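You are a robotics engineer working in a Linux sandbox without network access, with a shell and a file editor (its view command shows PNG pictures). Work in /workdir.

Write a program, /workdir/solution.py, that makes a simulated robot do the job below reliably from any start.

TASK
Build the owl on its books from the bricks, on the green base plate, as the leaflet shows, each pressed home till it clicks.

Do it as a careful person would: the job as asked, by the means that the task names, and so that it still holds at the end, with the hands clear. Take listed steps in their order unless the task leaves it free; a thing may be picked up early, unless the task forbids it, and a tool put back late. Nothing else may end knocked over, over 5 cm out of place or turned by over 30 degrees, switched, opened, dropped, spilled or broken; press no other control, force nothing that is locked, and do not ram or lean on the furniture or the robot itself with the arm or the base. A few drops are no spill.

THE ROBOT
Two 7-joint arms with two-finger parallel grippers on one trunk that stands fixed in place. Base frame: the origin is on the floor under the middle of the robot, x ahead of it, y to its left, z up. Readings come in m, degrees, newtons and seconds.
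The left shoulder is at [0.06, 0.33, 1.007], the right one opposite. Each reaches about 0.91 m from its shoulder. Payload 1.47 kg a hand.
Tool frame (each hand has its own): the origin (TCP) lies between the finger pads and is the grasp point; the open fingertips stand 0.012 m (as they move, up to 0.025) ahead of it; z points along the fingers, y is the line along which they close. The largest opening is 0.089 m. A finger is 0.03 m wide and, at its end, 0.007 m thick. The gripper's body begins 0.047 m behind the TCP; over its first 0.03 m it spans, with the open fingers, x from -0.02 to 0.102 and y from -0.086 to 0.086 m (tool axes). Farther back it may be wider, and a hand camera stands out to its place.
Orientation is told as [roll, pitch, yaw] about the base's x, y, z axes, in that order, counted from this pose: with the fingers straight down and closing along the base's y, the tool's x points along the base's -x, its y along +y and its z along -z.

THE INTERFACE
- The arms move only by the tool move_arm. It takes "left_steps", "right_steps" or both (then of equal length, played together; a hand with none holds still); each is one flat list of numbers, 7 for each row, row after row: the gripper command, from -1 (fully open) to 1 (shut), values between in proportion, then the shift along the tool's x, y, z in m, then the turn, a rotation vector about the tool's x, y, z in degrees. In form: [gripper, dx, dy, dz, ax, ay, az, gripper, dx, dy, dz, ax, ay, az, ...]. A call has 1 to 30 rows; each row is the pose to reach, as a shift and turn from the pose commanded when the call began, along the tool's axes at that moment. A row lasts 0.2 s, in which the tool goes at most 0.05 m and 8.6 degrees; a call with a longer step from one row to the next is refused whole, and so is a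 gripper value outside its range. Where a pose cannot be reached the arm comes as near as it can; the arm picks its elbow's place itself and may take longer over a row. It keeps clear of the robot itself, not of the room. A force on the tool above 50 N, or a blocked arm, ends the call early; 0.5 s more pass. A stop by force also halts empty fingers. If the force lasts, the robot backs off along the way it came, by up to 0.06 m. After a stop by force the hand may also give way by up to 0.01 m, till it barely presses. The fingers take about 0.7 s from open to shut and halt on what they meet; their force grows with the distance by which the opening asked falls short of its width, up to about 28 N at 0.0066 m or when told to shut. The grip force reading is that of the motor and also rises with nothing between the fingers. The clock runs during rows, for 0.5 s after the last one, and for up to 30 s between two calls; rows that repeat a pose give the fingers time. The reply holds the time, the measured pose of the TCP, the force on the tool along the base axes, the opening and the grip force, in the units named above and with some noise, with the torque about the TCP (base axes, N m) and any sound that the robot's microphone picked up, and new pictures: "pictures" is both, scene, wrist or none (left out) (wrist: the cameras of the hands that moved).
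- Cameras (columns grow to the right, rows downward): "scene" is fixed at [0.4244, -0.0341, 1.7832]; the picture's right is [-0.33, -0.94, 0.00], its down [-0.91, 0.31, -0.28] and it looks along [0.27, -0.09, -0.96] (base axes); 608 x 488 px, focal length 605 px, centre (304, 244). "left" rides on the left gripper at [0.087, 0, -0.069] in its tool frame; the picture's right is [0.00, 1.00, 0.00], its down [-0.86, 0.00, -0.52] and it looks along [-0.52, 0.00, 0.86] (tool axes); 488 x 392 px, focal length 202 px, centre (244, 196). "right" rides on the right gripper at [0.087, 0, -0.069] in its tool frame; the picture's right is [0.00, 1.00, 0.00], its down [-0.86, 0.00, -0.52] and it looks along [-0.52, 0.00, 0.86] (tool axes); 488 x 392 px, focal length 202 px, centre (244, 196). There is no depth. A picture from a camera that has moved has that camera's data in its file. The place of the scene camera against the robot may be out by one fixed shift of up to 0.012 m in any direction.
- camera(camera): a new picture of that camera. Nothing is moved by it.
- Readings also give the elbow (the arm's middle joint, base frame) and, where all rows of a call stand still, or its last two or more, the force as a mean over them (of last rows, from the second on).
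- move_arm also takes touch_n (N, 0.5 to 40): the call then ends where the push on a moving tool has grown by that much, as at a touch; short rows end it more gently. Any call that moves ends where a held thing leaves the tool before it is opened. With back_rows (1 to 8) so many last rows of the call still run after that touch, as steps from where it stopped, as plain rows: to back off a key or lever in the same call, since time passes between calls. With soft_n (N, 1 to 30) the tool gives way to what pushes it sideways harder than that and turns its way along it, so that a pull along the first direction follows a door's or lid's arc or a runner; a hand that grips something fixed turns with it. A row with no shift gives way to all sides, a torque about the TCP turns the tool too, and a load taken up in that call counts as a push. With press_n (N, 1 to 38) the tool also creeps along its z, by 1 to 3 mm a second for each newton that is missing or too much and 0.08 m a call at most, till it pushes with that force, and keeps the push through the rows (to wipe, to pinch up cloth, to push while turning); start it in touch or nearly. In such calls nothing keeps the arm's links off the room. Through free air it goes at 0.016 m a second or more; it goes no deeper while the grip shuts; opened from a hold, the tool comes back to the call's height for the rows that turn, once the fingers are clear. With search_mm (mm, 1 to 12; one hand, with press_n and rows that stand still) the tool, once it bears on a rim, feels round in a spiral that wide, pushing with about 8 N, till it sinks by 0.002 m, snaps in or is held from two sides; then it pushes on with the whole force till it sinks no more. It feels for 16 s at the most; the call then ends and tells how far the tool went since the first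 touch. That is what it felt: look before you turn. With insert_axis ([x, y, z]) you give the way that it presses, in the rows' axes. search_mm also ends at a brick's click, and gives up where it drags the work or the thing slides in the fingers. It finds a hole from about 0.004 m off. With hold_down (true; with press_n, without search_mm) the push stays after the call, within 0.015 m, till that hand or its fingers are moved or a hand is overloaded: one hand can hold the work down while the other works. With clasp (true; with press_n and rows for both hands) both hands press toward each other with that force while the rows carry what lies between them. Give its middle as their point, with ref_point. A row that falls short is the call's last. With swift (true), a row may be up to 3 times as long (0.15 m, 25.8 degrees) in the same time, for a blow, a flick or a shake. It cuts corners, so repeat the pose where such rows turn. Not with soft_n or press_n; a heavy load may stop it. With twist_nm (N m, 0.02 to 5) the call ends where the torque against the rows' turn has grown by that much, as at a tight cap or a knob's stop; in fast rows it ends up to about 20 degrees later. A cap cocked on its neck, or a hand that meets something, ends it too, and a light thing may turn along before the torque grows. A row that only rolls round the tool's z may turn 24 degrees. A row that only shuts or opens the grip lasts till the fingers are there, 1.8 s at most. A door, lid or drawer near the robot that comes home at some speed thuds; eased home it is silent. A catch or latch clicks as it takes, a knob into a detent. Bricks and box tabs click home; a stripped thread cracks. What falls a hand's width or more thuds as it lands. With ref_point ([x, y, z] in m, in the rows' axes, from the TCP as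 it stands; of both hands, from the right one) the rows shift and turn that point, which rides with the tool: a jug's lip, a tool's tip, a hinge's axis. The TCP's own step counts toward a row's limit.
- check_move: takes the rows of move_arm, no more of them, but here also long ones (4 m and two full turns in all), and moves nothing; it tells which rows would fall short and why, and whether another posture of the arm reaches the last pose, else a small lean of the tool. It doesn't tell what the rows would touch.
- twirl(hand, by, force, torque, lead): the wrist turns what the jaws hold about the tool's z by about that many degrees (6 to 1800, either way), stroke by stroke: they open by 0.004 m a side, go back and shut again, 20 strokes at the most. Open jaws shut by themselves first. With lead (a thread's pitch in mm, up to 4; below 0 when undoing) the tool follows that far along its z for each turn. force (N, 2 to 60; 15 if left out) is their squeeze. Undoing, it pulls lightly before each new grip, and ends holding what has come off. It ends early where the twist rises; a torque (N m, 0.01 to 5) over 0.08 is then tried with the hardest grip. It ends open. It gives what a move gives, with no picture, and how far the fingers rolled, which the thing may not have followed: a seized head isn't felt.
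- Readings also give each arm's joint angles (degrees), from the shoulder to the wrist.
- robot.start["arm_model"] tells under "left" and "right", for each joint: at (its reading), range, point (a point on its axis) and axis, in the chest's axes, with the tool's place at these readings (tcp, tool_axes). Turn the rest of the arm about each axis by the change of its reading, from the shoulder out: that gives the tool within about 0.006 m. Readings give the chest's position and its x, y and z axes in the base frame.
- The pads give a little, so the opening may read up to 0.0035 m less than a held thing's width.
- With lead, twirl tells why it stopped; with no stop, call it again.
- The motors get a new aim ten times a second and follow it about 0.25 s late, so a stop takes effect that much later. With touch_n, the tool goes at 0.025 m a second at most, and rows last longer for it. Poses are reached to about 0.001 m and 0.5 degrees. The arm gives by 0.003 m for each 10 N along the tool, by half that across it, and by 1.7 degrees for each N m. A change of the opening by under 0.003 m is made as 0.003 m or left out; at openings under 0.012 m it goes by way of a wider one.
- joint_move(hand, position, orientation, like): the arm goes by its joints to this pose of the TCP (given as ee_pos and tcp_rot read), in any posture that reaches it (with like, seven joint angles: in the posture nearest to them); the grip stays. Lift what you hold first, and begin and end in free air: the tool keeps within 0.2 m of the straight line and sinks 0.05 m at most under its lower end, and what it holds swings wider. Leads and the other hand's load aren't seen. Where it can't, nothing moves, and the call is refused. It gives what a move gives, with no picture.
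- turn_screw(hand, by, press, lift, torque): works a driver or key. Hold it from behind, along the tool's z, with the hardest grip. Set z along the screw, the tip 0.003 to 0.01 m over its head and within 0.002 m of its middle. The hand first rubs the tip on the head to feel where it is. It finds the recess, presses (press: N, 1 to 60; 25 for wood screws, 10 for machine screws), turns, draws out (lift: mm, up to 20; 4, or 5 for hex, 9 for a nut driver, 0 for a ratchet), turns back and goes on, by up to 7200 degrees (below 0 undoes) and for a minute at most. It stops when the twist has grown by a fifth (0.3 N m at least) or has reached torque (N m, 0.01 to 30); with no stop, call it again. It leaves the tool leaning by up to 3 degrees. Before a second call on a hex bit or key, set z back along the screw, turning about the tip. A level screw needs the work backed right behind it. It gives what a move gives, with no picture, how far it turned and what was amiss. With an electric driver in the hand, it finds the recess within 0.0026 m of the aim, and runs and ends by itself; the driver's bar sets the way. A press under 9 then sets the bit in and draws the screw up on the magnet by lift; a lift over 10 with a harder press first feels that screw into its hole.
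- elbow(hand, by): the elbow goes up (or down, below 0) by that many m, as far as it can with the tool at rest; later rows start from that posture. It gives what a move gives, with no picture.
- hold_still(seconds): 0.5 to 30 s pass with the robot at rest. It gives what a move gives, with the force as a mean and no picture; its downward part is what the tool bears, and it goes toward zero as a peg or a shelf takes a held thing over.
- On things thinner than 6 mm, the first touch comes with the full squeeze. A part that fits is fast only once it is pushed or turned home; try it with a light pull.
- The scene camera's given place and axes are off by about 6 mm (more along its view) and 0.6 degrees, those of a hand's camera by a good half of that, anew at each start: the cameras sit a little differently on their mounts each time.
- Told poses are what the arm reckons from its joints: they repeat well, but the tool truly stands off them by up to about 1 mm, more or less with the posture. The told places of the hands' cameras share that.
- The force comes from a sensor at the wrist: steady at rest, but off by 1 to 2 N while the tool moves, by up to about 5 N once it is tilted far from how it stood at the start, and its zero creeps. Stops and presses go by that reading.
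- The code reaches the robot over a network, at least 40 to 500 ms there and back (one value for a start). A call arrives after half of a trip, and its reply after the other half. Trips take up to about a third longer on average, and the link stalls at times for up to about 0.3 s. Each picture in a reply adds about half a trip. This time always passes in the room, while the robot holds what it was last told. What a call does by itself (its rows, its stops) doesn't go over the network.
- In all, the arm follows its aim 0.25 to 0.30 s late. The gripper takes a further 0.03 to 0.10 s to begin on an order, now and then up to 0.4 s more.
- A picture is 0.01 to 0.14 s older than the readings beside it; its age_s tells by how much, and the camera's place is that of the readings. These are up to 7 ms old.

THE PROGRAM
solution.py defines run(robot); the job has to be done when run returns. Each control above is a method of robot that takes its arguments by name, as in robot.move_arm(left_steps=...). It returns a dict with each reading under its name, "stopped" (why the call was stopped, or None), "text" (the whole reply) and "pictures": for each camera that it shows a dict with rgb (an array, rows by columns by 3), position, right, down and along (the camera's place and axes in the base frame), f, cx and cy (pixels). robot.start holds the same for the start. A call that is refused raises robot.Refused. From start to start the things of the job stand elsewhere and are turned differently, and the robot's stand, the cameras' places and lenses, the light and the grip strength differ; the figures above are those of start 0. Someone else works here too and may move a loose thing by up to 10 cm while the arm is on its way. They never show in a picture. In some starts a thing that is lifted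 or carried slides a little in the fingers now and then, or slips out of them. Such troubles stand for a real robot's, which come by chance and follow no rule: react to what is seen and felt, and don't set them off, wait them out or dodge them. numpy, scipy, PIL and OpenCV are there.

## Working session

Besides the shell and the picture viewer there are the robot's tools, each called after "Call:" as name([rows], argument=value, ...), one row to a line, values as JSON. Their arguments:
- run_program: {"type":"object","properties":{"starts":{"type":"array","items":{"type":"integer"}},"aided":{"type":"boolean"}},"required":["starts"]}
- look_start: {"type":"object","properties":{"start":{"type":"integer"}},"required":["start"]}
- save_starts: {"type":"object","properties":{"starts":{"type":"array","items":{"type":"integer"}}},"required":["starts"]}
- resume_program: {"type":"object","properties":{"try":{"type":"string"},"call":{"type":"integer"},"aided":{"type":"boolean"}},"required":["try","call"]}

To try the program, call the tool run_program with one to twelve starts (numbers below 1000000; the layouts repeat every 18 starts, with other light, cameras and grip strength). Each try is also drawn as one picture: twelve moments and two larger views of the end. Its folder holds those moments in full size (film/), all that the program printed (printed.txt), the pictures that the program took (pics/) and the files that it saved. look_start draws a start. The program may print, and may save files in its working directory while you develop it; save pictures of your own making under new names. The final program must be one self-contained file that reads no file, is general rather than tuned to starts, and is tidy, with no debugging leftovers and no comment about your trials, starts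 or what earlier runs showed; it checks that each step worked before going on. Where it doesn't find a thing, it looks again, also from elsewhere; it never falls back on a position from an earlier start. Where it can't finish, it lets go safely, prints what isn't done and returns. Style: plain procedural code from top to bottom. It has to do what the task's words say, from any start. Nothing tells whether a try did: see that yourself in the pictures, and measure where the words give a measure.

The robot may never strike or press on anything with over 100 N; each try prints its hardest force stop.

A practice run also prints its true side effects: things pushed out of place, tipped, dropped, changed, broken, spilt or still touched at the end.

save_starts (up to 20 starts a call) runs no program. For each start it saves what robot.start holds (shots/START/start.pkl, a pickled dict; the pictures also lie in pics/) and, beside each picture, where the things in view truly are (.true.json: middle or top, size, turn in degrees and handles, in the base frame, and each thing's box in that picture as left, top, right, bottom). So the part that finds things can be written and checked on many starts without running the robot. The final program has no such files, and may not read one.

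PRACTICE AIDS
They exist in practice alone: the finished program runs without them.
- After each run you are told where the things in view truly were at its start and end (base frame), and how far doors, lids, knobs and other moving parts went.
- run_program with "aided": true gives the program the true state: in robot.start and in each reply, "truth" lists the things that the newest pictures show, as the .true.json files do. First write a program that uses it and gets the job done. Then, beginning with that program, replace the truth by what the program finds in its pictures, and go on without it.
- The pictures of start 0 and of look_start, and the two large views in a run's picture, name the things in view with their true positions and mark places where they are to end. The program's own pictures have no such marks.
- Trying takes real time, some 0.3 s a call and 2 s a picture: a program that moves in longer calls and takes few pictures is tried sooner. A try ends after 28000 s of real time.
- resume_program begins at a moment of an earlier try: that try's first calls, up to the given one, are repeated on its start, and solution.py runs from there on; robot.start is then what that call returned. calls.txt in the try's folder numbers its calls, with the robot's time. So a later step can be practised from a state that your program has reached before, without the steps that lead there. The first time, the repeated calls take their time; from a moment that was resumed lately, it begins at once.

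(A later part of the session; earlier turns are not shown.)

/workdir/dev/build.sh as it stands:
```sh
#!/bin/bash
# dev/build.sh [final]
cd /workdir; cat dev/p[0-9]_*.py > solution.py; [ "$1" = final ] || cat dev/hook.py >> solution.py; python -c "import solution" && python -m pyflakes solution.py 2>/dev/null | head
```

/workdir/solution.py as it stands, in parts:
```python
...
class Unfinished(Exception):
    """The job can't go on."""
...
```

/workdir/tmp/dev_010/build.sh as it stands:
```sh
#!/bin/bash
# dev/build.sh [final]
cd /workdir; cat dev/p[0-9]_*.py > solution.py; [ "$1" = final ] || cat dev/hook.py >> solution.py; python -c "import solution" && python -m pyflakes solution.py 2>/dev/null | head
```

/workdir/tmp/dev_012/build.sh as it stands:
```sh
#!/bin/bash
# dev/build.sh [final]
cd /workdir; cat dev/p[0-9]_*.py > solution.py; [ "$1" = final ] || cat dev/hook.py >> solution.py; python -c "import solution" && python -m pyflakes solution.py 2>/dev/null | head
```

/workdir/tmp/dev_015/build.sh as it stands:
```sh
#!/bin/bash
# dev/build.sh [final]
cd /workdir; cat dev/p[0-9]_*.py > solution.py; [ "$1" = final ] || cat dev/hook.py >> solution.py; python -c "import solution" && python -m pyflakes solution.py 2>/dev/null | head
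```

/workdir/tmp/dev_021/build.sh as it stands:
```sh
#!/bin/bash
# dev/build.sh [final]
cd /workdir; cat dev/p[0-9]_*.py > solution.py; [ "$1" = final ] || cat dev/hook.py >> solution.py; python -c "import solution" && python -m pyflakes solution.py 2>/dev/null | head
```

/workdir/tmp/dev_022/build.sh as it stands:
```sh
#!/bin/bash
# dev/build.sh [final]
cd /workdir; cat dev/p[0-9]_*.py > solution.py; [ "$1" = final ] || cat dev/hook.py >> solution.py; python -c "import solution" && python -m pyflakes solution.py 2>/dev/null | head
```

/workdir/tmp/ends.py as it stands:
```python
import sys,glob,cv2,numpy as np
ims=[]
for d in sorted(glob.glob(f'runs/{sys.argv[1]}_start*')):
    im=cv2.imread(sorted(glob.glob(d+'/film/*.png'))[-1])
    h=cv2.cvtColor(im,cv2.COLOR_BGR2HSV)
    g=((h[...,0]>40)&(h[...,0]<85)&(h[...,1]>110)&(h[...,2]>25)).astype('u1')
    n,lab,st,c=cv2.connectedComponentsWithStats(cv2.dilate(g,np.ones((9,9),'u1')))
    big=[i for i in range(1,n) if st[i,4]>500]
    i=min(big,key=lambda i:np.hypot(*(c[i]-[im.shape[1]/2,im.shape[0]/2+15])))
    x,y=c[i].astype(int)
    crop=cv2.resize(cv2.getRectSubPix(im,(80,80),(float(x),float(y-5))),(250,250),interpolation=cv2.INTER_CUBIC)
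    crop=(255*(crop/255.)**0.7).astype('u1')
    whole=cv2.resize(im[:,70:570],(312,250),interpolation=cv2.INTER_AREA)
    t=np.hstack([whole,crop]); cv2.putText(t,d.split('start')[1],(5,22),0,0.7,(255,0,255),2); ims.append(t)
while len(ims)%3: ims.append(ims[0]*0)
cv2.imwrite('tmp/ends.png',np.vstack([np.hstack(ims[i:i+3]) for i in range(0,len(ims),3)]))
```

View /workdir/tmp/ends.png

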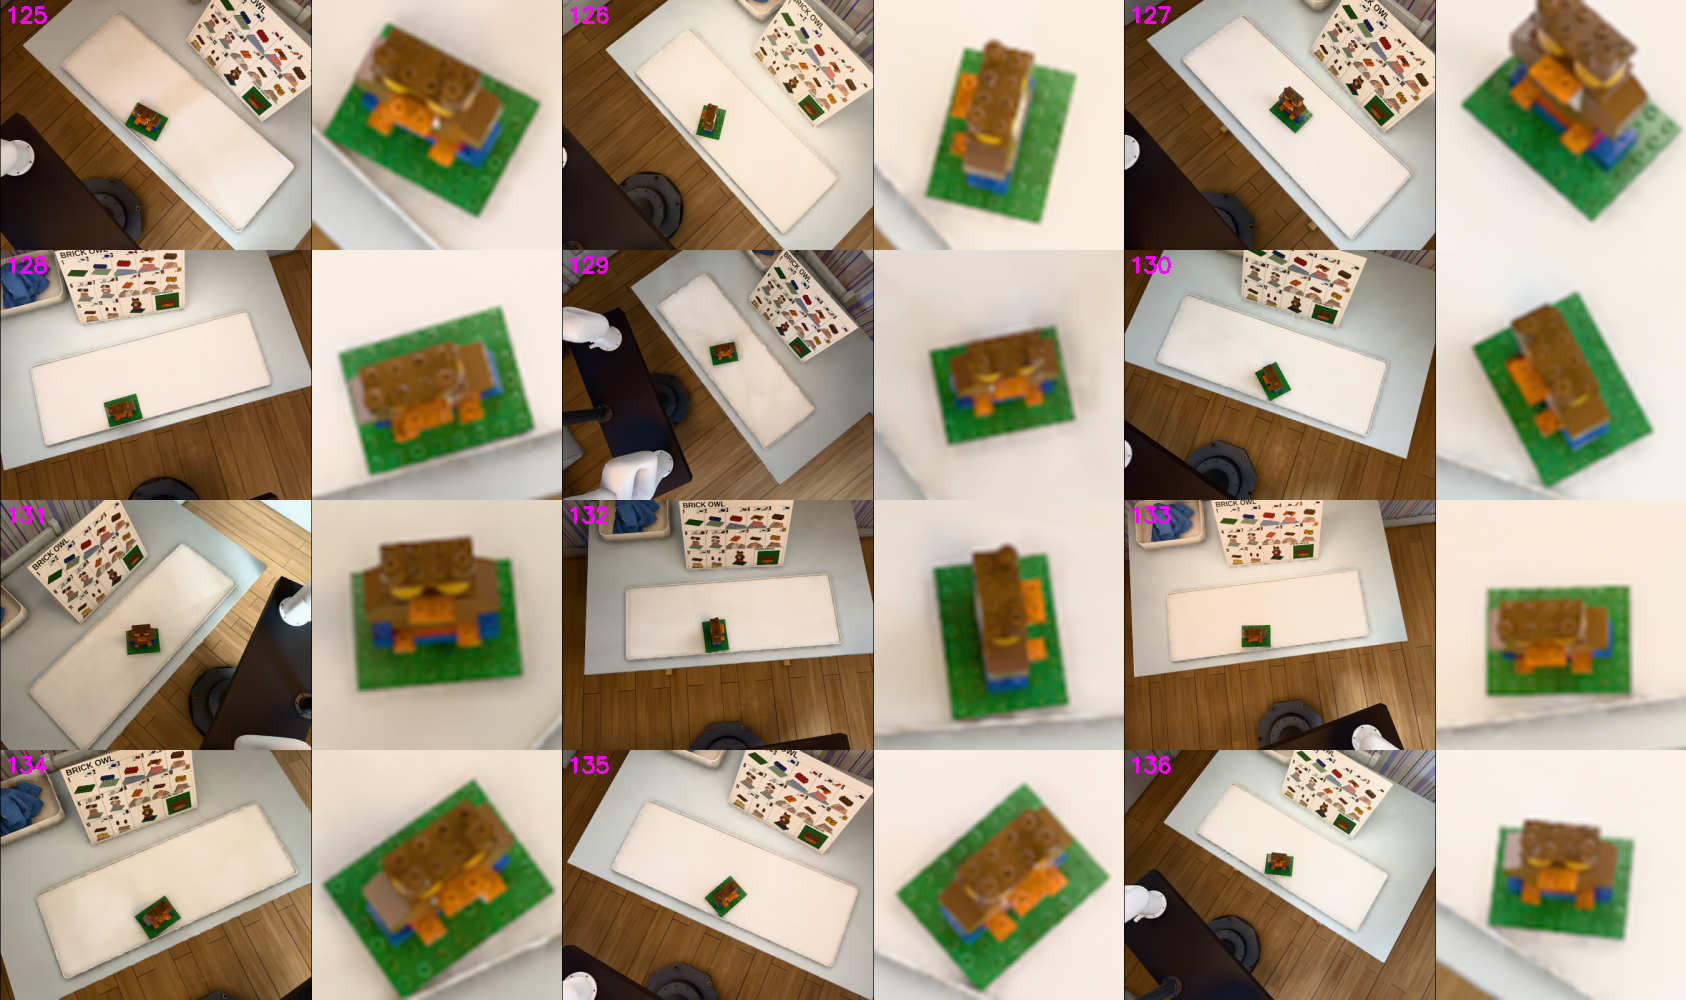

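Call:
run_program(starts=[137,138,139,140,141,142,143,144,145,146,147,148])

```text
start 137: the program ran to its end; ended at 1206 s after 546 calls; force stops 0; side effects: none; picture: runs/023_start137/film.png
truly, at the start (base frame, m): green base plate middle [0.647, 0.056, 0.75], turned 158.0 degrees; blue two-by-three brick middle [0.711, -0.167, 0.756], turned -129.0 degrees; blue two-by-three brick middle [0.837, -0.187, 0.756], turned -172.0 degrees; red two-by-four brick middle [0.672, 0.468, 0.756], turned 107.0 degrees; orange one-by-three building plate middle [0.54, 0.321, 0.75], turned -41.0 degrees; brown two-by-two building plate middle [0.772, -0.141, 0.75], turned -10.0 degrees; orange one-by-three building plate middle [0.555, 0.376, 0.75], turned -167.0 degrees; brown two-by-four brick middle [0.741, -0.075, 0.756], turned -77.0 degrees; brown two-by-two brick middle [0.624, -0.149, 0.756], turned 104.0 degrees; white two-by-two brick middle [0.727, -0.26, 0.756], turned -99.0 degrees; brown two-by-two brick middle [0.814, -0.304, 0.756], turned -148.0 degrees; brown two-by-two sloped brick middle [0.736, 0.332, 0.756], turned 0.0 degrees; white two-by-two brick middle [0.675, -0.069, 0.756], turned -80.0 degrees; brown two-by-two sloped brick middle [0.607, 0.301, 0.756], turned -150.0 degrees; orange two-by-three building plate middle [0.664, 0.282, 0.75], turned 92.0 degrees; brown two-by-four building plate middle [0.63, 0.384, 0.75], turned -163.0 degrees
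truly, at the end (base frame, m): green base plate middle [0.622, 0.044, 0.75], turned 127.0 degrees; blue two-by-three brick middle [0.608, 0.063, 0.762], turned 127.0 degrees; blue two-by-three brick middle [0.637, 0.025, 0.762], turned 127.0 degrees; red two-by-four brick middle [0.622, 0.044, 0.782], turned 127.0 degrees; orange one-by-three building plate middle [0.602, 0.059, 0.795], turned -143.0 degrees; orange one-by-three building plate middle [0.63, 0.02, 0.795], turned -143.0 degrees; brown two-by-two brick middle [0.642, 0.019, 0.827], turned 127.0 degrees; brown two-by-two sloped brick middle [0.642, 0.019, 0.846], turned -53.0 degrees; brown two-by-two sloped brick middle [0.603, 0.07, 0.846], turned 127.0 degrees; orange two-by-three building plate middle [0.616, 0.04, 0.859], turned 37.0 degrees; brown two-by-four building plate middle [0.623, 0.044, 0.865], turned -53.0 degrees; yellow round brick middle [0.633, 0.031, 0.878], turned -53.0 degrees; brown two-by-four building plate middle [0.623, 0.044, 0.891], turned 127.0 degrees; brown round brick middle [0.602, 0.058, 0.904], turned 171.0 degrees; brown round brick middle [0.631, 0.02, 0.903], turned -83.0 degrees
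The owl is built.

start 138: the program ran to its end; ended at 1283 s after 518 calls; force stops 0; side effects: none; picture: runs/023_start138/film.png
truly, at the start (base frame, m): green base plate middle [0.532, -0.024, 0.745], turned 158.0 degrees; blue two-by-three brick middle [0.507, -0.27, 0.752], turned 79.0 degrees; blue two-by-three brick middle [0.568, -0.437, 0.752], turned 140.0 degrees; red two-by-four brick middle [0.576, 0.227, 0.752], turned -86.0 degrees; orange one-by-three building plate middle [0.493, 0.098, 0.745], turned 39.0 degrees; brown two-by-two building plate middle [0.569, -0.301, 0.745], turned 85.0 degrees; orange one-by-three building plate middle [0.706, 0.327, 0.745], turned 30.0 degrees; brown two-by-four brick middle [0.608, -0.188, 0.752], turned 149.0 degrees; brown two-by-two brick middle [0.462, -0.212, 0.752], turned -156.0 degrees; white two-by-two brick middle [0.431, -0.403, 0.752], turned 147.0 degrees; brown two-by-two brick middle [0.582, -0.378, 0.752], turned 115.0 degrees; brown two-by-two sloped brick middle [0.523, 0.344, 0.752], turned -144.0 degrees; white two-by-two brick middle [0.631, -0.311, 0.752], turned -80.0 degrees; brown two-by-two sloped brick middle [0.571, 0.112, 0.752], turned 94.0 degrees; orange two-by-three building plate middle [0.64, 0.142, 0.745], turned 84.0 degrees; brown two-by-four building plate middle [0.696, 0.18, 0.745], turned 78.0 degrees
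truly, at the end (base frame, m): green base plate middle [0.513, -0.023, 0.745], turned 155.0 degrees; blue two-by-three brick middle [0.491, -0.013, 0.758], turned -25.0 degrees; blue two-by-three brick middle [0.535, -0.033, 0.758], turned 155.0 degrees; red two-by-four brick middle [0.513, -0.023, 0.777], turned -25.0 degrees; orange one-by-three building plate middle [0.488, -0.02, 0.79], turned -115.0 degrees; brown two-by-two building plate middle [0.513, -0.023, 0.79], turned 65.0 degrees; orange one-by-three building plate middle [0.531, -0.04, 0.79], turned 65.0 degrees; brown two-by-four brick middle [0.513, -0.023, 0.803], turned 155.0 degrees; brown two-by-two brick middle [0.484, -0.009, 0.822], turned -115.0 degrees; white two-by-two brick middle [0.513, -0.023, 0.841], turned 155.0 degrees; brown two-by-two brick middle [0.542, -0.036, 0.822], turned 65.0 degrees; brown two-by-two sloped brick middle [0.542, -0.036, 0.841], turned -25.0 degrees; white two-by-two brick middle [0.513, -0.023, 0.822], turned -115.0 degrees; brown two-by-two sloped brick middle [0.484, -0.009, 0.841], turned 155.0 degrees; orange two-by-three building plate middle [0.51, -0.03, 0.854], turned 65.0 degrees; brown two-by-four building plate middle [0.513, -0.023, 0.861], turned -25.0 degrees
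The owl is built.

start 139: the program ran to its end; ended at 1068 s after 489 calls; force stops 0; side effects: none; picture: runs/023_start139/film.png
truly, at the start (base frame, m): green base plate middle [0.564, -0.001, 0.757], turned -97.0 degrees; blue two-by-three brick middle [0.563, -0.23, 0.764], turned 95.0 degrees; blue two-by-three brick middle [0.517, -0.411, 0.764], turned 17.0 degrees; red two-by-four brick middle [0.499, 0.35, 0.764], turned -84.0 degrees; orange one-by-three building plate middle [0.435, 0.219, 0.757], turned -82.0 degrees; brown two-by-two building plate middle [0.688, -0.22, 0.757], turned 64.0 degrees; orange one-by-three building plate middle [0.43, 0.305, 0.757], turned -85.0 degrees; brown two-by-four brick middle [0.618, -0.146, 0.764], turned 162.0 degrees; brown two-by-two brick middle [0.496, -0.229, 0.764], turned 99.0 degrees; white two-by-two brick middle [0.483, -0.282, 0.764], turned -16.0 degrees; brown two-by-two brick middle [0.55, -0.303, 0.764], turned 134.0 degrees; brown two-by-two sloped brick middle [0.561, 0.374, 0.764], turned -80.0 degrees; white two-by-two brick middle [0.554, -0.154, 0.764], turned -85.0 degrees; brown two-by-two sloped brick middle [0.502, 0.155, 0.764], turned 108.0 degrees; orange two-by-three building plate middle [0.632, 0.168, 0.757], turned 133.0 degrees; brown two-by-four building plate middle [0.507, 0.253, 0.757], turned -81.0 degrees
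truly, at the end (base frame, m): green base plate middle [0.551, 0.002, 0.757], turned -96.0 degrees; blue two-by-three brick middle [0.554, 0.025, 0.77], turned 84.0 degrees; blue two-by-three brick middle [0.549, -0.022, 0.77], turned 84.0 degrees; red two-by-four brick middle [0.551, 0.002, 0.789], turned -96.0 degrees; orange one-by-three building plate middle [0.546, 0.026, 0.802], turned -7.0 degrees; brown two-by-two building plate middle [0.551, 0.002, 0.802], turned 173.0 degrees; orange one-by-three building plate middle [0.541, -0.021, 0.802], turned 173.0 degrees; brown two-by-four brick middle [0.551, 0.002, 0.815], turned -96.0 degrees; brown two-by-two brick middle [0.555, 0.033, 0.834], turned 84.0 degrees; white two-by-two brick middle [0.551, 0.002, 0.853], turned 84.0 degrees; brown two-by-two brick middle [0.548, -0.03, 0.834], turned 174.0 degrees; brown two-by-two sloped brick middle [0.548, -0.03, 0.853], turned -96.0 degrees; white two-by-two brick middle [0.551, 0.002, 0.834], turned -6.0 degrees; brown two-by-two sloped brick middle [0.555, 0.033, 0.853], turned 84.0 degrees; orange two-by-three building plate middle [0.544, 0.002, 0.866], turned -6.0 degrees; brown two-by-four building plate middle [0.552, 0.001, 0.873], turned -96.0 degrees
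The owl is built.

start 140: the program ran to its end; ended at 1364 s after 565 calls; force stops 0; side effects: none; picture: runs/023_start140/film.png
truly, at the start (base frame, m): green base plate middle [0.527, 0.017, 0.742], turned 32.0 degrees; blue two-by-three brick middle [0.475, -0.186, 0.748], turned 80.0 degrees; blue two-by-three brick middle [0.455, -0.328, 0.748], turned -100.0 degrees; red two-by-four brick middle [0.564, 0.39, 0.748], turned -99.0 degrees; orange one-by-three building plate middle [0.648, 0.191, 0.742], turned -109.0 degrees; brown two-by-two building plate middle [0.525, -0.104, 0.742], turned -7.0 degrees; orange one-by-three building plate middle [0.498, 0.306, 0.742], turned -81.0 degrees; brown two-by-four brick middle [0.555, -0.159, 0.748], turned 180.0 degrees; brown two-by-two brick middle [0.414, -0.18, 0.748], turned -113.0 degrees; white two-by-two brick middle [0.516, -0.311, 0.748], turned -85.0 degrees; brown two-by-two brick middle [0.615, -0.269, 0.748], turned -126.0 degrees; brown two-by-two sloped brick middle [0.63, 0.398, 0.748], turned -95.0 degrees; white two-by-two brick middle [0.41, -0.376, 0.748], turned -11.0 degrees; brown two-by-two sloped brick middle [0.472, 0.248, 0.748], turned -155.0 degrees; orange two-by-three building plate middle [0.605, 0.227, 0.742], turned 84.0 degrees; brown two-by-four building plate middle [0.546, 0.294, 0.742], turned -96.0 degrees
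truly, at the end (base frame, m): green base plate middle [0.506, 0.018, 0.742], turned 31.0 degrees; blue two-by-three brick middle [0.527, 0.031, 0.755], turned 31.0 degrees; blue two-by-three brick middle [0.486, 0.006, 0.755], turned -149.0 degrees; red two-by-four brick middle [0.506, 0.018, 0.774], turned -149.0 degrees; orange one-by-three building plate middle [0.522, 0.038, 0.787], turned -59.0 degrees; orange one-by-three building plate middle [0.481, 0.013, 0.787], turned -59.0 degrees; brown two-by-four brick middle [0.506, 0.018, 0.799], turned -149.0 degrees; brown two-by-two brick middle [0.534, 0.035, 0.819], turned -149.0 degrees; white two-by-two brick middle [0.506, 0.018, 0.819], turned -59.0 degrees; brown two-by-two brick middle [0.479, 0.002, 0.819], turned -149.0 degrees; brown two-by-two sloped brick middle [0.479, 0.002, 0.838], turned -149.0 degrees; white two-by-two brick middle [0.506, 0.018, 0.838], turned -59.0 degrees; brown two-by-two sloped brick middle [0.534, 0.035, 0.838], turned 31.0 degrees; orange two-by-three building plate middle [0.502, 0.025, 0.851], turned 121.0 degrees; brown two-by-four building plate middle [0.506, 0.018, 0.857], turned -149.0 degrees; yellow round brick middle [0.492, 0.01, 0.87], turned 31.0 degrees
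The owl is built.

start 141: the program ran to its end; ended at 1300 s after 542 calls; force stops 0; side effects: none; picture: runs/023_start141/film.png
truly, at the start (base frame, m): green base plate middle [0.512, 0.062, 0.743], turned -48.0 degrees; blue two-by-three brick middle [0.528, -0.229, 0.75], turned 93.0 degrees; blue two-by-three brick middle [0.538, -0.299, 0.75], turned 69.0 degrees; red two-by-four brick middle [0.479, 0.352, 0.75], turned -85.0 degrees; orange one-by-three building plate middle [0.394, 0.234, 0.743], turned 104.0 degrees; brown two-by-two building plate middle [0.468, -0.21, 0.743], turned -66.0 degrees; orange one-by-three building plate middle [0.4, 0.33, 0.743], turned -37.0 degrees; brown two-by-four brick middle [0.586, -0.167, 0.75], turned -83.0 degrees; brown two-by-two brick middle [0.638, -0.185, 0.75], turned -20.0 degrees; white two-by-two brick middle [0.684, -0.275, 0.75], turned 18.0 degrees; brown two-by-two brick middle [0.482, -0.428, 0.75], turned -130.0 degrees; brown two-by-two sloped brick middle [0.571, 0.355, 0.75], turned 137.0 degrees; white two-by-two brick middle [0.521, -0.153, 0.75], turned -86.0 degrees; brown two-by-two sloped brick middle [0.618, 0.21, 0.75], turned -98.0 degrees; orange two-by-three building plate middle [0.558, 0.203, 0.743], turned 98.0 degrees; brown two-by-four building plate middle [0.487, 0.224, 0.743], turned -17.0 degrees
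truly, at the end (base frame, m): green base plate middle [0.502, 0.071, 0.743], turned -43.0 degrees; blue two-by-three brick middle [0.485, 0.087, 0.756], turned 137.0 degrees; blue two-by-three brick middle [0.52, 0.055, 0.756], turned -43.0 degrees; red two-by-four brick middle [0.502, 0.071, 0.775], turned -43.0 degrees; orange one-by-three building plate middle [0.48, 0.082, 0.788], turned 47.0 degrees; orange one-by-three building plate middle [0.514, 0.049, 0.788], turned -133.0 degrees; brown two-by-four brick middle [0.502, 0.071, 0.801], turned -43.0 degrees; brown two-by-two brick middle [0.479, 0.093, 0.82], turned 137.0 degrees; white two-by-two brick middle [0.502, 0.071, 0.82], turned 47.0 degrees; brown two-by-two brick middle [0.526, 0.049, 0.82], turned -133.0 degrees; brown two-by-two sloped brick middle [0.526, 0.049, 0.84], turned -43.0 degrees; white two-by-two brick middle [0.502, 0.071, 0.84], turned -133.0 degrees; brown two-by-two sloped brick middle [0.479, 0.093, 0.839], turned 137.0 degrees; orange two-by-three building plate middle [0.497, 0.065, 0.852], turned 47.0 degrees; brown two-by-four building plate middle [0.502, 0.071, 0.859], turned -43.0 degrees; yellow round brick middle [0.514, 0.06, 0.872], turned 47.0 degrees
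The owl is built.

start 142: the program ran to its end; ended at 1312 s after 561 calls; force stops 0; side effects: none; picture: runs/023_start142/film.png
truly, at the start (base frame, m): green base plate middle [0.767, 0.013, 0.748], turned 157.0 degrees; blue two-by-three brick middle [0.783, -0.283, 0.755], turned 78.0 degrees; blue two-by-three brick middle [0.777, -0.402, 0.755], turned -82.0 degrees; red two-by-four brick middle [0.706, 0.334, 0.755], turned 68.0 degrees; orange one-by-three building plate middle [0.62, 0.26, 0.748], turned 127.0 degrees; brown two-by-two building plate middle [0.721, -0.3, 0.748], turned 89.0 degrees; orange one-by-three building plate middle [0.596, 0.072, 0.748], turned -128.0 degrees; brown two-by-four brick middle [0.724, -0.223, 0.755], turned -93.0 degrees; brown two-by-two brick middle [0.6, -0.24, 0.755], turned -79.0 degrees; white two-by-two brick middle [0.582, -0.42, 0.755], turned -138.0 degrees; brown two-by-two brick middle [0.659, -0.307, 0.755], turned 105.0 degrees; brown two-by-two sloped brick middle [0.769, 0.319, 0.755], turned -91.0 degrees; white two-by-two brick middle [0.654, -0.215, 0.755], turned 105.0 degrees; brown two-by-two sloped brick middle [0.753, 0.159, 0.755], turned 86.0 degrees; orange two-by-three building plate middle [0.76, 0.241, 0.748], turned -70.0 degrees; brown two-by-four building plate middle [0.672, 0.185, 0.748], turned -178.0 degrees
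truly, at the end (base frame, m): green base plate middle [0.642, -0.006, 0.748], turned 112.0 degrees; blue two-by-three brick middle [0.633, 0.017, 0.761], turned 112.0 degrees; blue two-by-three brick middle [0.65, -0.028, 0.761], turned 112.0 degrees; red two-by-four brick middle [0.642, -0.006, 0.78], turned -68.0 degrees; orange one-by-three building plate middle [0.625, 0.014, 0.793], turned -158.0 degrees; orange one-by-three building plate middle [0.643, -0.031, 0.793], turned 22.0 degrees; brown two-by-four brick middle [0.642, -0.006, 0.806], turned -68.0 degrees; brown two-by-two brick middle [0.63, 0.024, 0.825], turned 22.0 degrees; brown two-by-two brick middle [0.654, -0.035, 0.825], turned -158.0 degrees; brown two-by-two sloped brick middle [0.654, -0.035, 0.844], turned -68.0 degrees; brown two-by-two sloped brick middle [0.63, 0.024, 0.844], turned 111.0 degrees; orange two-by-three building plate middle [0.634, -0.008, 0.857], turned -158.0 degrees; brown two-by-four building plate middle [0.642, -0.005, 0.863], turned -68.0 degrees; yellow round brick middle [0.648, -0.02, 0.876], turned 112.0 degrees; yellow round brick middle [0.636, 0.009, 0.876], turned -158.0 degrees; brown two-by-four building plate middle [0.642, -0.005, 0.889], turned -68.0 degrees
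The owl is built.

start 143: the program ran to its end; ended at 1196 s after 503 calls; force stops 0; side effects: none; picture: runs/023_start143/film.png
truly, at the start (base frame, m): green base plate middle [0.491, 0.095, 0.756], turned -72.0 degrees; blue two-by-three brick middle [0.545, -0.161, 0.762], turned 91.0 degrees; blue two-by-three brick middle [0.674, -0.269, 0.762], turned 85.0 degrees; red two-by-four brick middle [0.429, 0.385, 0.762], turned -75.0 degrees; orange one-by-three building plate middle [0.462, 0.247, 0.756], turned -127.0 degrees; brown two-by-two building plate middle [0.484, -0.157, 0.756], turned 141.0 degrees; orange one-by-three building plate middle [0.522, 0.237, 0.756], turned -78.0 degrees; brown two-by-four brick middle [0.604, -0.1, 0.762], turned -85.0 degrees; brown two-by-two brick middle [0.68, -0.169, 0.762], turned -65.0 degrees; white two-by-two brick middle [0.52, -0.282, 0.762], turned 110.0 degrees; brown two-by-two brick middle [0.506, -0.358, 0.762], turned -24.0 degrees; brown two-by-two sloped brick middle [0.553, 0.466, 0.762], turned -127.0 degrees; white two-by-two brick middle [0.54, -0.084, 0.762], turned -88.0 degrees; brown two-by-two sloped brick middle [0.625, 0.199, 0.762], turned -23.0 degrees; orange two-by-three building plate middle [0.65, 0.293, 0.756], turned 77.0 degrees; brown two-by-four building plate middle [0.495, 0.359, 0.756], turned 92.0 degrees
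truly, at the end (base frame, m): green base plate middle [0.485, 0.096, 0.756], turned -71.0 degrees; blue two-by-three brick middle [0.477, 0.119, 0.769], turned 109.0 degrees; blue two-by-three brick middle [0.493, 0.074, 0.769], turned 109.0 degrees; red two-by-four brick middle [0.485, 0.096, 0.788], turned -71.0 degrees; orange one-by-three building plate middle [0.485, 0.071, 0.801], turned -161.0 degrees; orange one-by-three building plate middle [0.47, 0.116, 0.801], turned -161.0 degrees; brown two-by-four brick middle [0.485, 0.096, 0.814], turned -71.0 degrees; brown two-by-two brick middle [0.475, 0.127, 0.833], turned 19.0 degrees; white two-by-two brick middle [0.485, 0.096, 0.852], turned -161.0 degrees; brown two-by-two brick middle [0.496, 0.066, 0.833], turned 109.0 degrees; brown two-by-two sloped brick middle [0.496, 0.066, 0.852], turned -71.0 degrees; white two-by-two brick middle [0.485, 0.096, 0.833], turned -161.0 degrees; brown two-by-two sloped brick middle [0.475, 0.127, 0.852], turned 109.0 degrees; orange two-by-three building plate middle [0.478, 0.094, 0.865], turned 19.0 degrees; brown two-by-four building plate middle [0.486, 0.096, 0.871], turned 109.0 degrees; yellow round brick middle [0.491, 0.081, 0.884], turned -161.0 degrees
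The owl is built.

start 144: the program ran to its end; ended at 1532 s after 672 calls; force stops 0; side effects: none; picture: runs/023_start144/film.png
truly, at the start (base frame, m): green base plate middle [0.718, -0.129, 0.75], turned -165.0 degrees; blue two-by-three brick middle [0.642, -0.232, 0.757], turned -9.0 degrees; blue two-by-three brick middle [0.543, -0.436, 0.757], turned 52.0 degrees; red two-by-four brick middle [0.645, 0.285, 0.757], turned -93.0 degrees; orange one-by-three building plate middle [0.562, 0.166, 0.75], turned -91.0 degrees; brown two-by-two building plate middle [0.685, -0.321, 0.75], turned 91.0 degrees; orange one-by-three building plate middle [0.592, 0.121, 0.75], turned 93.0 degrees; brown two-by-four brick middle [0.75, -0.311, 0.757], turned 3.0 degrees; brown two-by-two brick middle [0.62, -0.498, 0.757], turned 88.0 degrees; white two-by-two brick middle [0.547, -0.343, 0.757], turned -70.0 degrees; brown two-by-two brick middle [0.653, -0.409, 0.757], turned 91.0 degrees; brown two-by-two sloped brick middle [0.7, 0.288, 0.757], turned -5.0 degrees; white two-by-two brick middle [0.703, -0.256, 0.757], turned 120.0 degrees; brown two-by-two sloped brick middle [0.685, 0.117, 0.757], turned 70.0 degrees; orange two-by-three building plate middle [0.742, 0.091, 0.75], turned 90.0 degrees; brown two-by-four building plate middle [0.621, 0.211, 0.75], turned -161.0 degrees
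truly, at the end (base frame, m): green base plate middle [0.606, -0.025, 0.75], turned -154.0 degrees; blue two-by-three brick middle [0.628, -0.015, 0.763], turned 26.0 degrees; blue two-by-three brick middle [0.585, -0.036, 0.763], turned 26.0 degrees; red two-by-four brick middle [0.606, -0.025, 0.782], turned 26.0 degrees; orange one-by-three building plate middle [0.581, -0.029, 0.795], turned 116.0 degrees; orange one-by-three building plate middle [0.624, -0.008, 0.795], turned 116.0 degrees; brown two-by-four brick middle [0.606, -0.025, 0.808], turned 26.0 degrees; brown two-by-two brick middle [0.577, -0.039, 0.827], turned -154.0 degrees; white two-by-two brick middle [0.606, -0.025, 0.846], turned -64.0 degrees; brown two-by-two brick middle [0.635, -0.011, 0.827], turned 116.0 degrees; brown two-by-two sloped brick middle [0.577, -0.039, 0.846], turned -154.0 degrees; white two-by-two brick middle [0.606, -0.025, 0.827], turned 116.0 degrees; brown two-by-two sloped brick middle [0.635, -0.011, 0.846], turned 26.0 degrees; orange two-by-three building plate middle [0.603, -0.018, 0.859], turned 116.0 degrees; brown two-by-four building plate middle [0.606, -0.025, 0.866], turned -154.0 degrees; yellow round brick middle [0.592, -0.032, 0.878], turned 116.0 degrees
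All parts are on and pressed, but not every click was heard.

start 145: the program ran to its end; ended at 1174 s after 507 calls; force stops 0; side effects: none; picture: runs/023_start145/film.png
truly, at the start (base frame, m): green base plate middle [0.598, 0.03, 0.757], turned -89.0 degrees; blue two-by-three brick middle [0.532, -0.186, 0.764], turned 87.0 degrees; blue two-by-three brick middle [0.517, -0.38, 0.764], turned -17.0 degrees; red two-by-four brick middle [0.543, 0.397, 0.764], turned -91.0 degrees; orange one-by-three building plate middle [0.525, 0.229, 0.757], turned -121.0 degrees; brown two-by-two building plate middle [0.597, -0.208, 0.757], turned 93.0 degrees; orange one-by-three building plate middle [0.453, 0.274, 0.757], turned 89.0 degrees; brown two-by-four brick middle [0.631, -0.095, 0.764], turned 31.0 degrees; brown two-by-two brick middle [0.466, -0.177, 0.764], turned 92.0 degrees; white two-by-two brick middle [0.517, -0.269, 0.764], turned -90.0 degrees; brown two-by-two brick middle [0.581, -0.324, 0.764], turned -63.0 degrees; brown two-by-two sloped brick middle [0.6, 0.391, 0.764], turned -77.0 degrees; white two-by-two brick middle [0.544, -0.128, 0.764], turned 166.0 degrees; brown two-by-two sloped brick middle [0.583, 0.2, 0.764], turned -121.0 degrees; orange two-by-three building plate middle [0.48, 0.165, 0.757], turned 21.0 degrees; brown two-by-four building plate middle [0.538, 0.299, 0.757], turned -88.0 degrees
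truly, at the end (base frame, m): green base plate middle [0.588, 0.034, 0.757], turned -88.0 degrees; blue two-by-three brick middle [0.587, 0.058, 0.77], turned 92.0 degrees; blue two-by-three brick middle [0.589, 0.01, 0.77], turned 92.0 degrees; red two-by-four brick middle [0.588, 0.034, 0.789], turned 92.0 degrees; orange one-by-three building plate middle [0.579, 0.057, 0.802], turned 2.0 degrees; orange one-by-three building plate middle [0.581, 0.009, 0.802], turned 2.0 degrees; brown two-by-four brick middle [0.588, 0.034, 0.815], turned 92.0 degrees; brown two-by-two brick middle [0.59, 0.002, 0.834], turned 2.0 degrees; white two-by-two brick middle [0.589, 0.034, 0.853], turned 2.0 degrees; brown two-by-two brick middle [0.587, 0.066, 0.834], turned 2.0 degrees; brown two-by-two sloped brick middle [0.59, 0.002, 0.853], turned -88.0 degrees; white two-by-two brick middle [0.588, 0.034, 0.834], turned 92.0 degrees; brown two-by-two sloped brick middle [0.587, 0.066, 0.853], turned 92.0 degrees; orange two-by-three building plate middle [0.581, 0.033, 0.866], turned 2.0 degrees; brown two-by-four building plate middle [0.589, 0.033, 0.898], turned -88.0 degrees; yellow round brick middle [0.589, 0.017, 0.885], turned 2.0 degrees
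The owl is built.

start 146: the program ran to its end; ended at 1350 s after 562 calls; force stops 0; side effects: none; picture: runs/023_start146/film.png
truly, at the start (base frame, m): green base plate middle [0.736, -0.137, 0.747], turned -64.0 degrees; blue two-by-three brick middle [0.669, -0.38, 0.753], turned 86.0 degrees; blue two-by-three brick middle [0.67, -0.564, 0.753], turned 115.0 degrees; red two-by-four brick middle [0.697, 0.203, 0.753], turned -93.0 degrees; orange one-by-three building plate middle [0.763, 0.163, 0.747], turned -47.0 degrees; brown two-by-two building plate middle [0.733, -0.403, 0.747], turned 91.0 degrees; orange one-by-three building plate middle [0.74, 0.056, 0.747], turned 67.0 degrees; brown two-by-four brick middle [0.766, -0.349, 0.753], turned 7.0 degrees; brown two-by-two brick middle [0.614, -0.358, 0.753], turned 76.0 degrees; white two-by-two brick middle [0.804, -0.437, 0.753], turned 139.0 degrees; brown two-by-two brick middle [0.72, -0.466, 0.753], turned 148.0 degrees; brown two-by-two sloped brick middle [0.621, 0.254, 0.753], turned -115.0 degrees; white two-by-two brick middle [0.713, -0.285, 0.753], turned 157.0 degrees; brown two-by-two sloped brick middle [0.794, -0.003, 0.753], turned 175.0 degrees; orange two-by-three building plate middle [0.816, 0.075, 0.747], turned 83.0 degrees; brown two-by-four building plate middle [0.623, 0.157, 0.747], turned -92.0 degrees
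truly, at the end (base frame, m): green base plate middle [0.627, -0.024, 0.747], turned -95.0 degrees; blue two-by-three brick middle [0.629, 0.0, 0.76], turned 85.0 degrees; blue two-by-three brick middle [0.625, -0.048, 0.76], turned -95.0 degrees; red two-by-four brick middle [0.627, -0.024, 0.779], turned -95.0 degrees; orange one-by-three building plate middle [0.617, -0.047, 0.792], turned 175.0 degrees; orange one-by-three building plate middle [0.621, 0.0, 0.792], turned 175.0 degrees; brown two-by-four brick middle [0.627, -0.024, 0.804], turned 85.0 degrees; brown two-by-two brick middle [0.63, 0.008, 0.824], turned 85.0 degrees; white two-by-two brick middle [0.627, -0.024, 0.843], turned -94.0 degrees; brown two-by-two brick middle [0.625, -0.056, 0.824], turned -95.0 degrees; brown two-by-two sloped brick middle [0.625, -0.056, 0.843], turned -95.0 degrees; white two-by-two brick middle [0.627, -0.024, 0.824], turned -95.0 degrees; brown two-by-two sloped brick middle [0.63, 0.008, 0.843], turned 85.0 degrees; orange two-by-three building plate middle [0.619, -0.023, 0.856], turned -4.0 degrees; brown two-by-four building plate middle [0.627, -0.024, 0.888], turned -94.0 degrees; yellow round brick middle [0.626, -0.04, 0.875], turned 86.0 degrees
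The owl is built.

start 147: the program ran to its end; ended at 1213 s after 536 calls; force stops 0; side effects: none; picture: runs/023_start147/film.png
truly, at the start (base frame, m): green base plate middle [0.571, 0.02, 0.748], turned -13.0 degrees; blue two-by-three brick middle [0.615, -0.161, 0.754], turned 72.0 degrees; blue two-by-three brick middle [0.745, -0.297, 0.754], turned 42.0 degrees; red two-by-four brick middle [0.577, 0.317, 0.754], turned 28.0 degrees; orange one-by-three building plate middle [0.424, 0.178, 0.748], turned 37.0 degrees; brown two-by-two building plate middle [0.668, -0.235, 0.748], turned 107.0 degrees; orange one-by-three building plate middle [0.375, 0.375, 0.748], turned -165.0 degrees; brown two-by-four brick middle [0.682, -0.131, 0.754], turned -170.0 degrees; brown two-by-two brick middle [0.559, -0.261, 0.754], turned -2.0 degrees; white two-by-two brick middle [0.668, -0.349, 0.754], turned 44.0 degrees; brown two-by-two brick middle [0.622, -0.398, 0.754], turned 21.0 degrees; brown two-by-two sloped brick middle [0.467, 0.268, 0.754], turned 65.0 degrees; white two-by-two brick middle [0.723, -0.228, 0.754], turned -108.0 degrees; brown two-by-two sloped brick middle [0.514, 0.446, 0.749], turned -164.0 degrees; orange two-by-three building plate middle [0.609, 0.167, 0.748], turned 155.0 degrees; brown two-by-four building plate middle [0.499, 0.157, 0.748], turned 89.0 degrees
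truly, at the end (base frame, m): green base plate middle [0.551, 0.024, 0.748], turned -12.0 degrees; blue two-by-three brick middle [0.527, 0.029, 0.761], turned -12.0 degrees; blue two-by-three brick middle [0.574, 0.019, 0.761], turned -12.0 degrees; red two-by-four brick middle [0.551, 0.024, 0.78], turned -12.0 degrees; orange one-by-three building plate middle [0.525, 0.021, 0.793], turned 78.0 degrees; brown two-by-two building plate middle [0.55, 0.024, 0.793], turned 78.0 degrees; orange one-by-three building plate middle [0.572, 0.011, 0.793], turned -102.0 degrees; brown two-by-four brick middle [0.551, 0.024, 0.806], turned 168.0 degrees; brown two-by-two brick middle [0.519, 0.031, 0.825], turned -12.0 degrees; brown two-by-two brick middle [0.582, 0.017, 0.825], turned -12.0 degrees; brown two-by-two sloped brick middle [0.519, 0.031, 0.844], turned 168.0 degrees; white two-by-two brick middle [0.551, 0.024, 0.825], turned -102.0 degrees; brown two-by-two sloped brick middle [0.582, 0.017, 0.844], turned -12.0 degrees; orange two-by-three building plate middle [0.549, 0.016, 0.857], turned 78.0 degrees; brown two-by-four building plate middle [0.551, 0.024, 0.863], turned -12.0 degrees; yellow round brick middle [0.567, 0.02, 0.876], turned -102.0 degrees
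The owl is built.

start 148: the program ran to its end; ended at 1203 s after 543 calls; force stops 0; side effects: none; picture: runs/023_start148/film.png
truly, at the start (base frame, m): green base plate middle [0.681, 0.03, 0.744], turned -116.0 degrees; blue two-by-three brick middle [0.715, -0.215, 0.751], turned 51.0 degrees; blue two-by-three brick middle [0.83, -0.254, 0.751], turned 170.0 degrees; red two-by-four brick middle [0.559, 0.371, 0.751], turned -77.0 degrees; orange one-by-three building plate middle [0.537, 0.122, 0.744], turned -152.0 degrees; brown two-by-two building plate middle [0.822, -0.156, 0.744], turned 149.0 degrees; orange one-by-three building plate middle [0.517, 0.334, 0.744], turned 117.0 degrees; brown two-by-four brick middle [0.777, -0.081, 0.751], turned -144.0 degrees; brown two-by-two brick middle [0.627, -0.204, 0.751], turned 106.0 degrees; white two-by-two brick middle [0.706, -0.285, 0.751], turned 93.0 degrees; brown two-by-two brick middle [0.683, -0.347, 0.751], turned -102.0 degrees; brown two-by-two sloped brick middle [0.499, 0.222, 0.751], turned -78.0 degrees; white two-by-two brick middle [0.692, -0.132, 0.751], turned 124.0 degrees; brown two-by-two sloped brick middle [0.608, 0.189, 0.751], turned -15.0 degrees; orange two-by-three building plate middle [0.683, 0.249, 0.744], turned -96.0 degrees; brown two-by-four building plate middle [0.578, 0.275, 0.744], turned -74.0 degrees
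truly, at the end (base frame, m): green base plate middle [0.622, -0.01, 0.744], turned -119.0 degrees; blue two-by-three brick middle [0.634, 0.011, 0.757], turned 61.0 degrees; blue two-by-three brick middle [0.61, -0.031, 0.757], turned -119.0 degrees; red two-by-four brick middle [0.622, -0.01, 0.776], turned -119.0 degrees; orange one-by-three building plate middle [0.603, -0.027, 0.789], turned 151.0 degrees; brown two-by-four brick middle [0.622, -0.01, 0.802], turned -119.0 degrees; brown two-by-two brick middle [0.638, 0.017, 0.821], turned 151.0 degrees; white two-by-two brick middle [0.622, -0.01, 0.841], turned 151.0 degrees; brown two-by-two brick middle [0.607, -0.038, 0.821], turned -29.0 degrees; brown two-by-two sloped brick middle [0.607, -0.038, 0.841], turned -119.0 degrees; white two-by-two brick middle [0.622, -0.01, 0.821], turned 151.0 degrees; brown two-by-two sloped brick middle [0.638, 0.017, 0.841], turned 61.0 degrees; orange two-by-three building plate middle [0.615, -0.007, 0.853], turned 151.0 degrees; brown two-by-four building plate middle [0.622, -0.011, 0.86], turned -120.0 degrees; yellow round brick middle [0.614, -0.025, 0.872], turned 150.0 degrees; yellow round brick middle [0.63, 0.003, 0.873], turned -30.0 degrees
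The owl is built.
```

```bash
cd /workdir; python tmp/ends.py 023; cmp solution.py runs/023_start144/solution.py && echo same; ls runs/023_start144/pics/*.png | xargs -n1 basename | tr '\n' ' '; echo; for d in runs/023_start*; do echo -n "$(basename $d) $(ls $d/pics/*.png | wc -l); "; done; tail -3 runs/023_start144/calls.txt
```

```text
same
000_left.png 000_right.png 000_scene.png 009_scene.png 013_left.png 016_left.png 018_left.png 021_left.png 026_right.png 028_right.png 031_right.png 033_right.png 048_right.png 055_right.png 072_right.png 087_right.png 090_right.png 097_right.png 115_left.png 122_left.png 198_right.png 206_right.png 222_left.png 230_left.png 242_left.png 251_left.png 263_right.png 265_right.png 268_right.png 274_right.png 326_right.png 332_right.png 347_right.png 353_right.png 367_right.png 373_right.png 384_right.png 390_right.png 408_left.png 415_left.png 432_left.png 434_left.png 442_left.png 479_left.png 487_left.png 504_left.png 513_left.png 530_right.png 537_right.png 551_right.png 557_right.png 573_left.png 581_left.png 679_left.png 685_left.png 697_left.png 703_left.png 
023_start137 59; 023_start138 56; 023_start139 58; 023_start140 53; 023_start141 59; 023_start142 57; 023_start143 54; 023_start144 57; 023_start145 54; 023_start146 58; 023_start147 56; 023_start148 57; 670 1523.3 s move_arm
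671 1525.1 s move_arm
672 1531.5 s move_arm
```

View /workdir/tmp/ends.png

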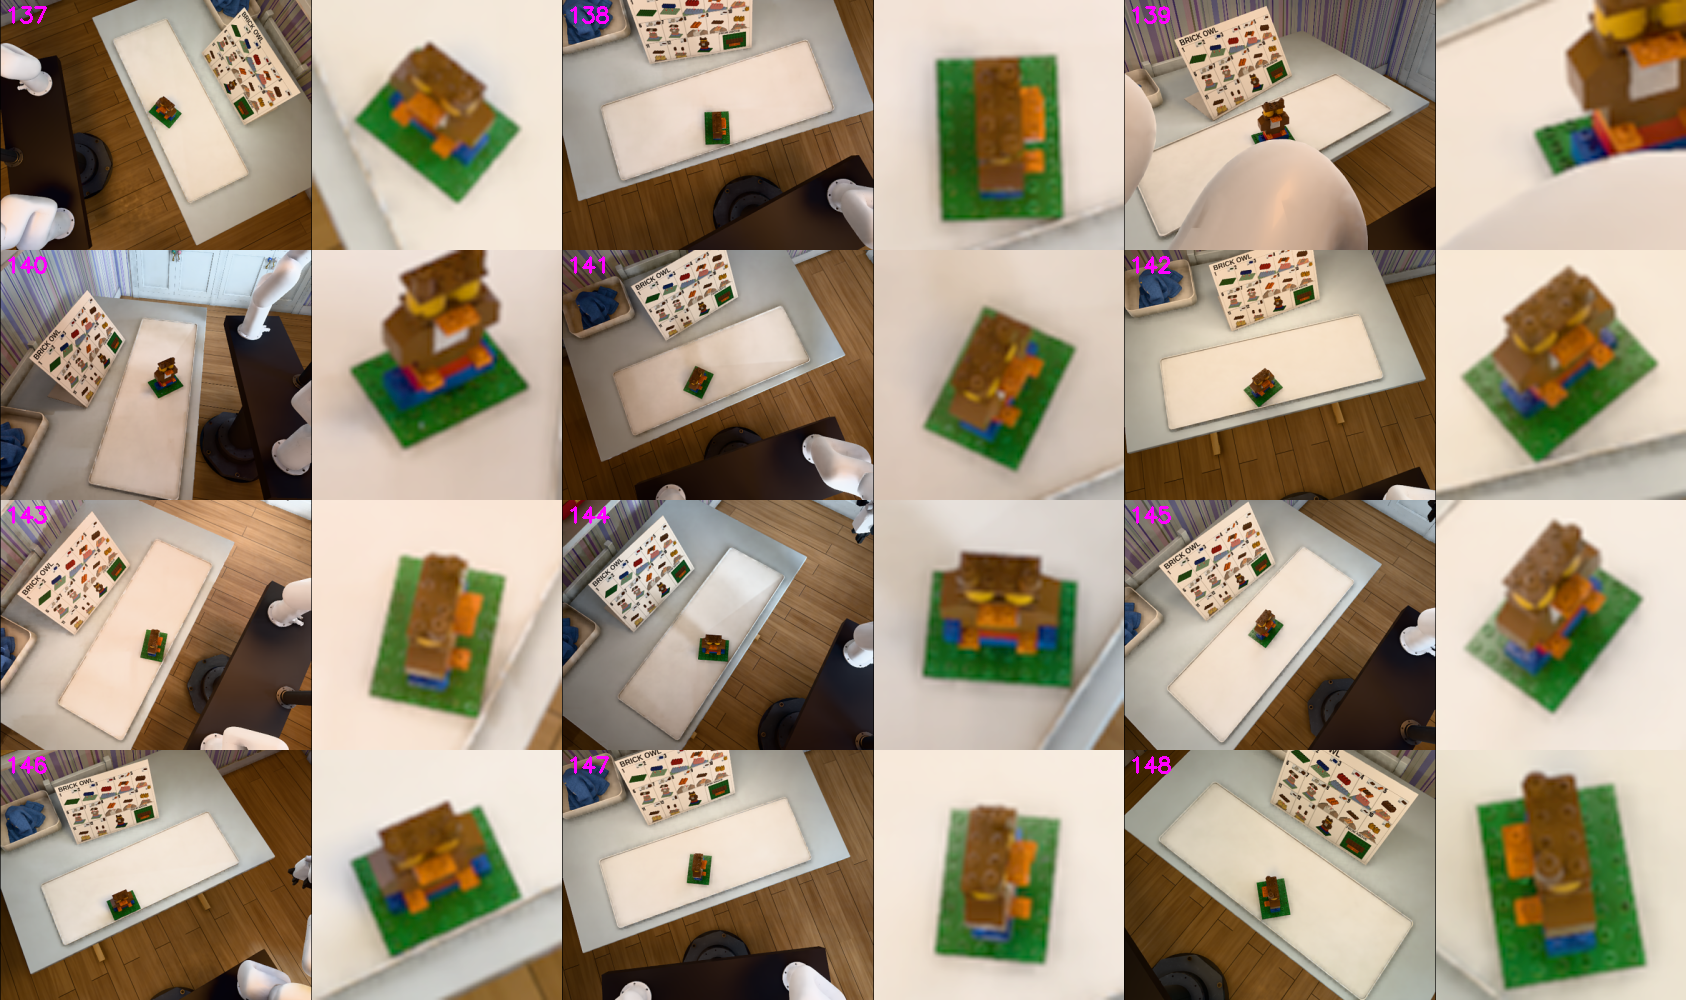

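```bash
cd /workdir && cp solution.py tmp/final_023.py && dev/build.sh && cat >> solution.py <<'EOF'

_add=add_part
def add_part(job,kind,seat):
    if len(job.built)>=3: raise Unfinished('diagnostic stop')
    _add(job,kind,seat)
EOF
python - <<'EOF'
L=[l.split() for l in open('/workdir/runs/023_start144/calls.txt')]
t=[float(l[1]) for l in L]
print(' '.join(f"{L[i][0]}:{t[i]-t[i-1]:.1f}{'C' if L[i][3]=='camera' else ''}" for i in range(96,160)))
EOF
```

```text
97:0.2C 98:2.1 99:2.0 100:1.2 101:1.7 102:5.7 103:2.0 104:2.0 105:2.0 106:1.9 107:1.4 108:1.3 109:1.4 110:1.4 111:1.9 112:1.6 113:2.0 114:4.4 115:2.4 116:2.2 117:2.1 118:2.2 119:2.2 120:2.2 121:2.1 122:1.4 123:1.3 124:1.4 125:1.4 126:1.4 127:1.3 128:2.0 129:1.8 130:1.7 131:2.5 132:2.3 133:2.1 134:2.2 135:2.2 136:2.1 137:2.2 138:1.4 139:1.3 140:1.4 141:1.4 142:1.3 143:1.4 144:2.0 145:1.7 146:2.0 147:2.5 148:2.1 149:2.2 150:2.2 151:2.1 152:2.2 153:2.2 154:1.4 155:1.3 156:1.4 157:1.4 158:1.3 159:1.4 160:2.0
```

Call:
run_program(starts=[144], aided=true)

```text
start 144: the program ran to its end; ended at 326 s after 115 calls; force stops 0; side effects: none; picture: runs/024_start144/film.png
truly, at the start (base frame, m): green base plate middle [0.718, -0.129, 0.75], turned -165.0 degrees; blue two-by-three brick middle [0.642, -0.232, 0.757], turned -9.0 degrees; blue two-by-three brick middle [0.543, -0.436, 0.757], turned 52.0 degrees; red two-by-four brick middle [0.645, 0.285, 0.757], turned -93.0 degrees; orange one-by-three building plate middle [0.562, 0.166, 0.75], turned -91.0 degrees; brown two-by-two building plate middle [0.685, -0.321, 0.75], turned 91.0 degrees; orange one-by-three building plate middle [0.592, 0.121, 0.75], turned 93.0 degrees; brown two-by-four brick middle [0.75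, -0.311, 0.757], turned 3.0 degrees; brown two-by-two brick middle [0.62, -0.498, 0.757], turned 88.0 degrees; white two-by-two brick middle [0.547, -0.343, 0.757], turned -70.0 degrees; brown two-by-two brick middle [0.653, -0.409, 0.757], turned 91.0 degrees; brown two-by-two sloped brick middle [0.7, 0.288, 0.757], turned -5.0 degrees; white two-by-two brick middle [0.703, -0.256, 0.757], turned 120.0 degrees; brown two-by-two sloped brick middle [0.685, 0.117, 0.757], turned 70.0 degrees; orange two-by-three building plate middle [0.742, 0.091, 0.75], turned 90.0 degrees; brown two-by-four building plate middle [0.621, 0.211, 0.75], turned -161.0 degrees
truly, at the end (base frame, m): green base plate middle [0.613, -0.038, 0.75], turned -136.0 degrees; blue two-by-three brick middle [0.63, -0.022, 0.763], turned 44.0 degrees; blue two-by-three brick middle [0.596, -0.055, 0.763], turned 44.0 degrees; red two-by-four brick middle [0.613, -0.038, 0.782], turned 44.0 degrees; orange one-by-three building plate middle [0.562, 0.166, 0.75], turned -91.0 degrees; brown two-by-two building plate middle [0.685, -0.321, 0.75], turned 91.0 degrees; orange one-by-three building plate middle [0.592, 0.121, 0.75], turned 93.0 degrees; brown two-by-four brick middle [0.75, -0.311, 0.757], turned 3.0 degrees; brown two-by-two brick middle [0.62, -0.498, 0.757], turned 88.0 degrees; white two-by-two brick middle [0.547, -0.343, 0.757], turned -70.0 degrees; brown two-by-two brick middle [0.653, -0.409, 0.757], turned 91.0 degrees; brown two-by-two sloped brick middle [0.7, 0.288, 0.757], turned -5.0 degrees; white two-by-two brick middle [0.703, -0.256, 0.757], turned 120.0 degrees; brown two-by-two sloped brick middle [0.685, 0.117, 0.757], turned 70.0 degrees; orange two-by-three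 building plate middle [0.742, 0.091, 0.75], turned 90.0 degrees; brown two-by-four building plate middle [0.621, 0.211, 0.75], turned -161.0 degrees
Not finished: diagnostic stop. Still to go on: brown 2x2 plate, orange 1x3 plate, orange 1x3 plate, brown 2x4 brick, white 2x2 brick, brown 2x2 brick, brown 2x2 brick, white 2x2 brick, brown slope, brown slope, orange 2x3 plate, brown 2x4 plate, yellow round brick, yellow round brick, brown 2x4 plate, brown round brick, brown round brick.
```

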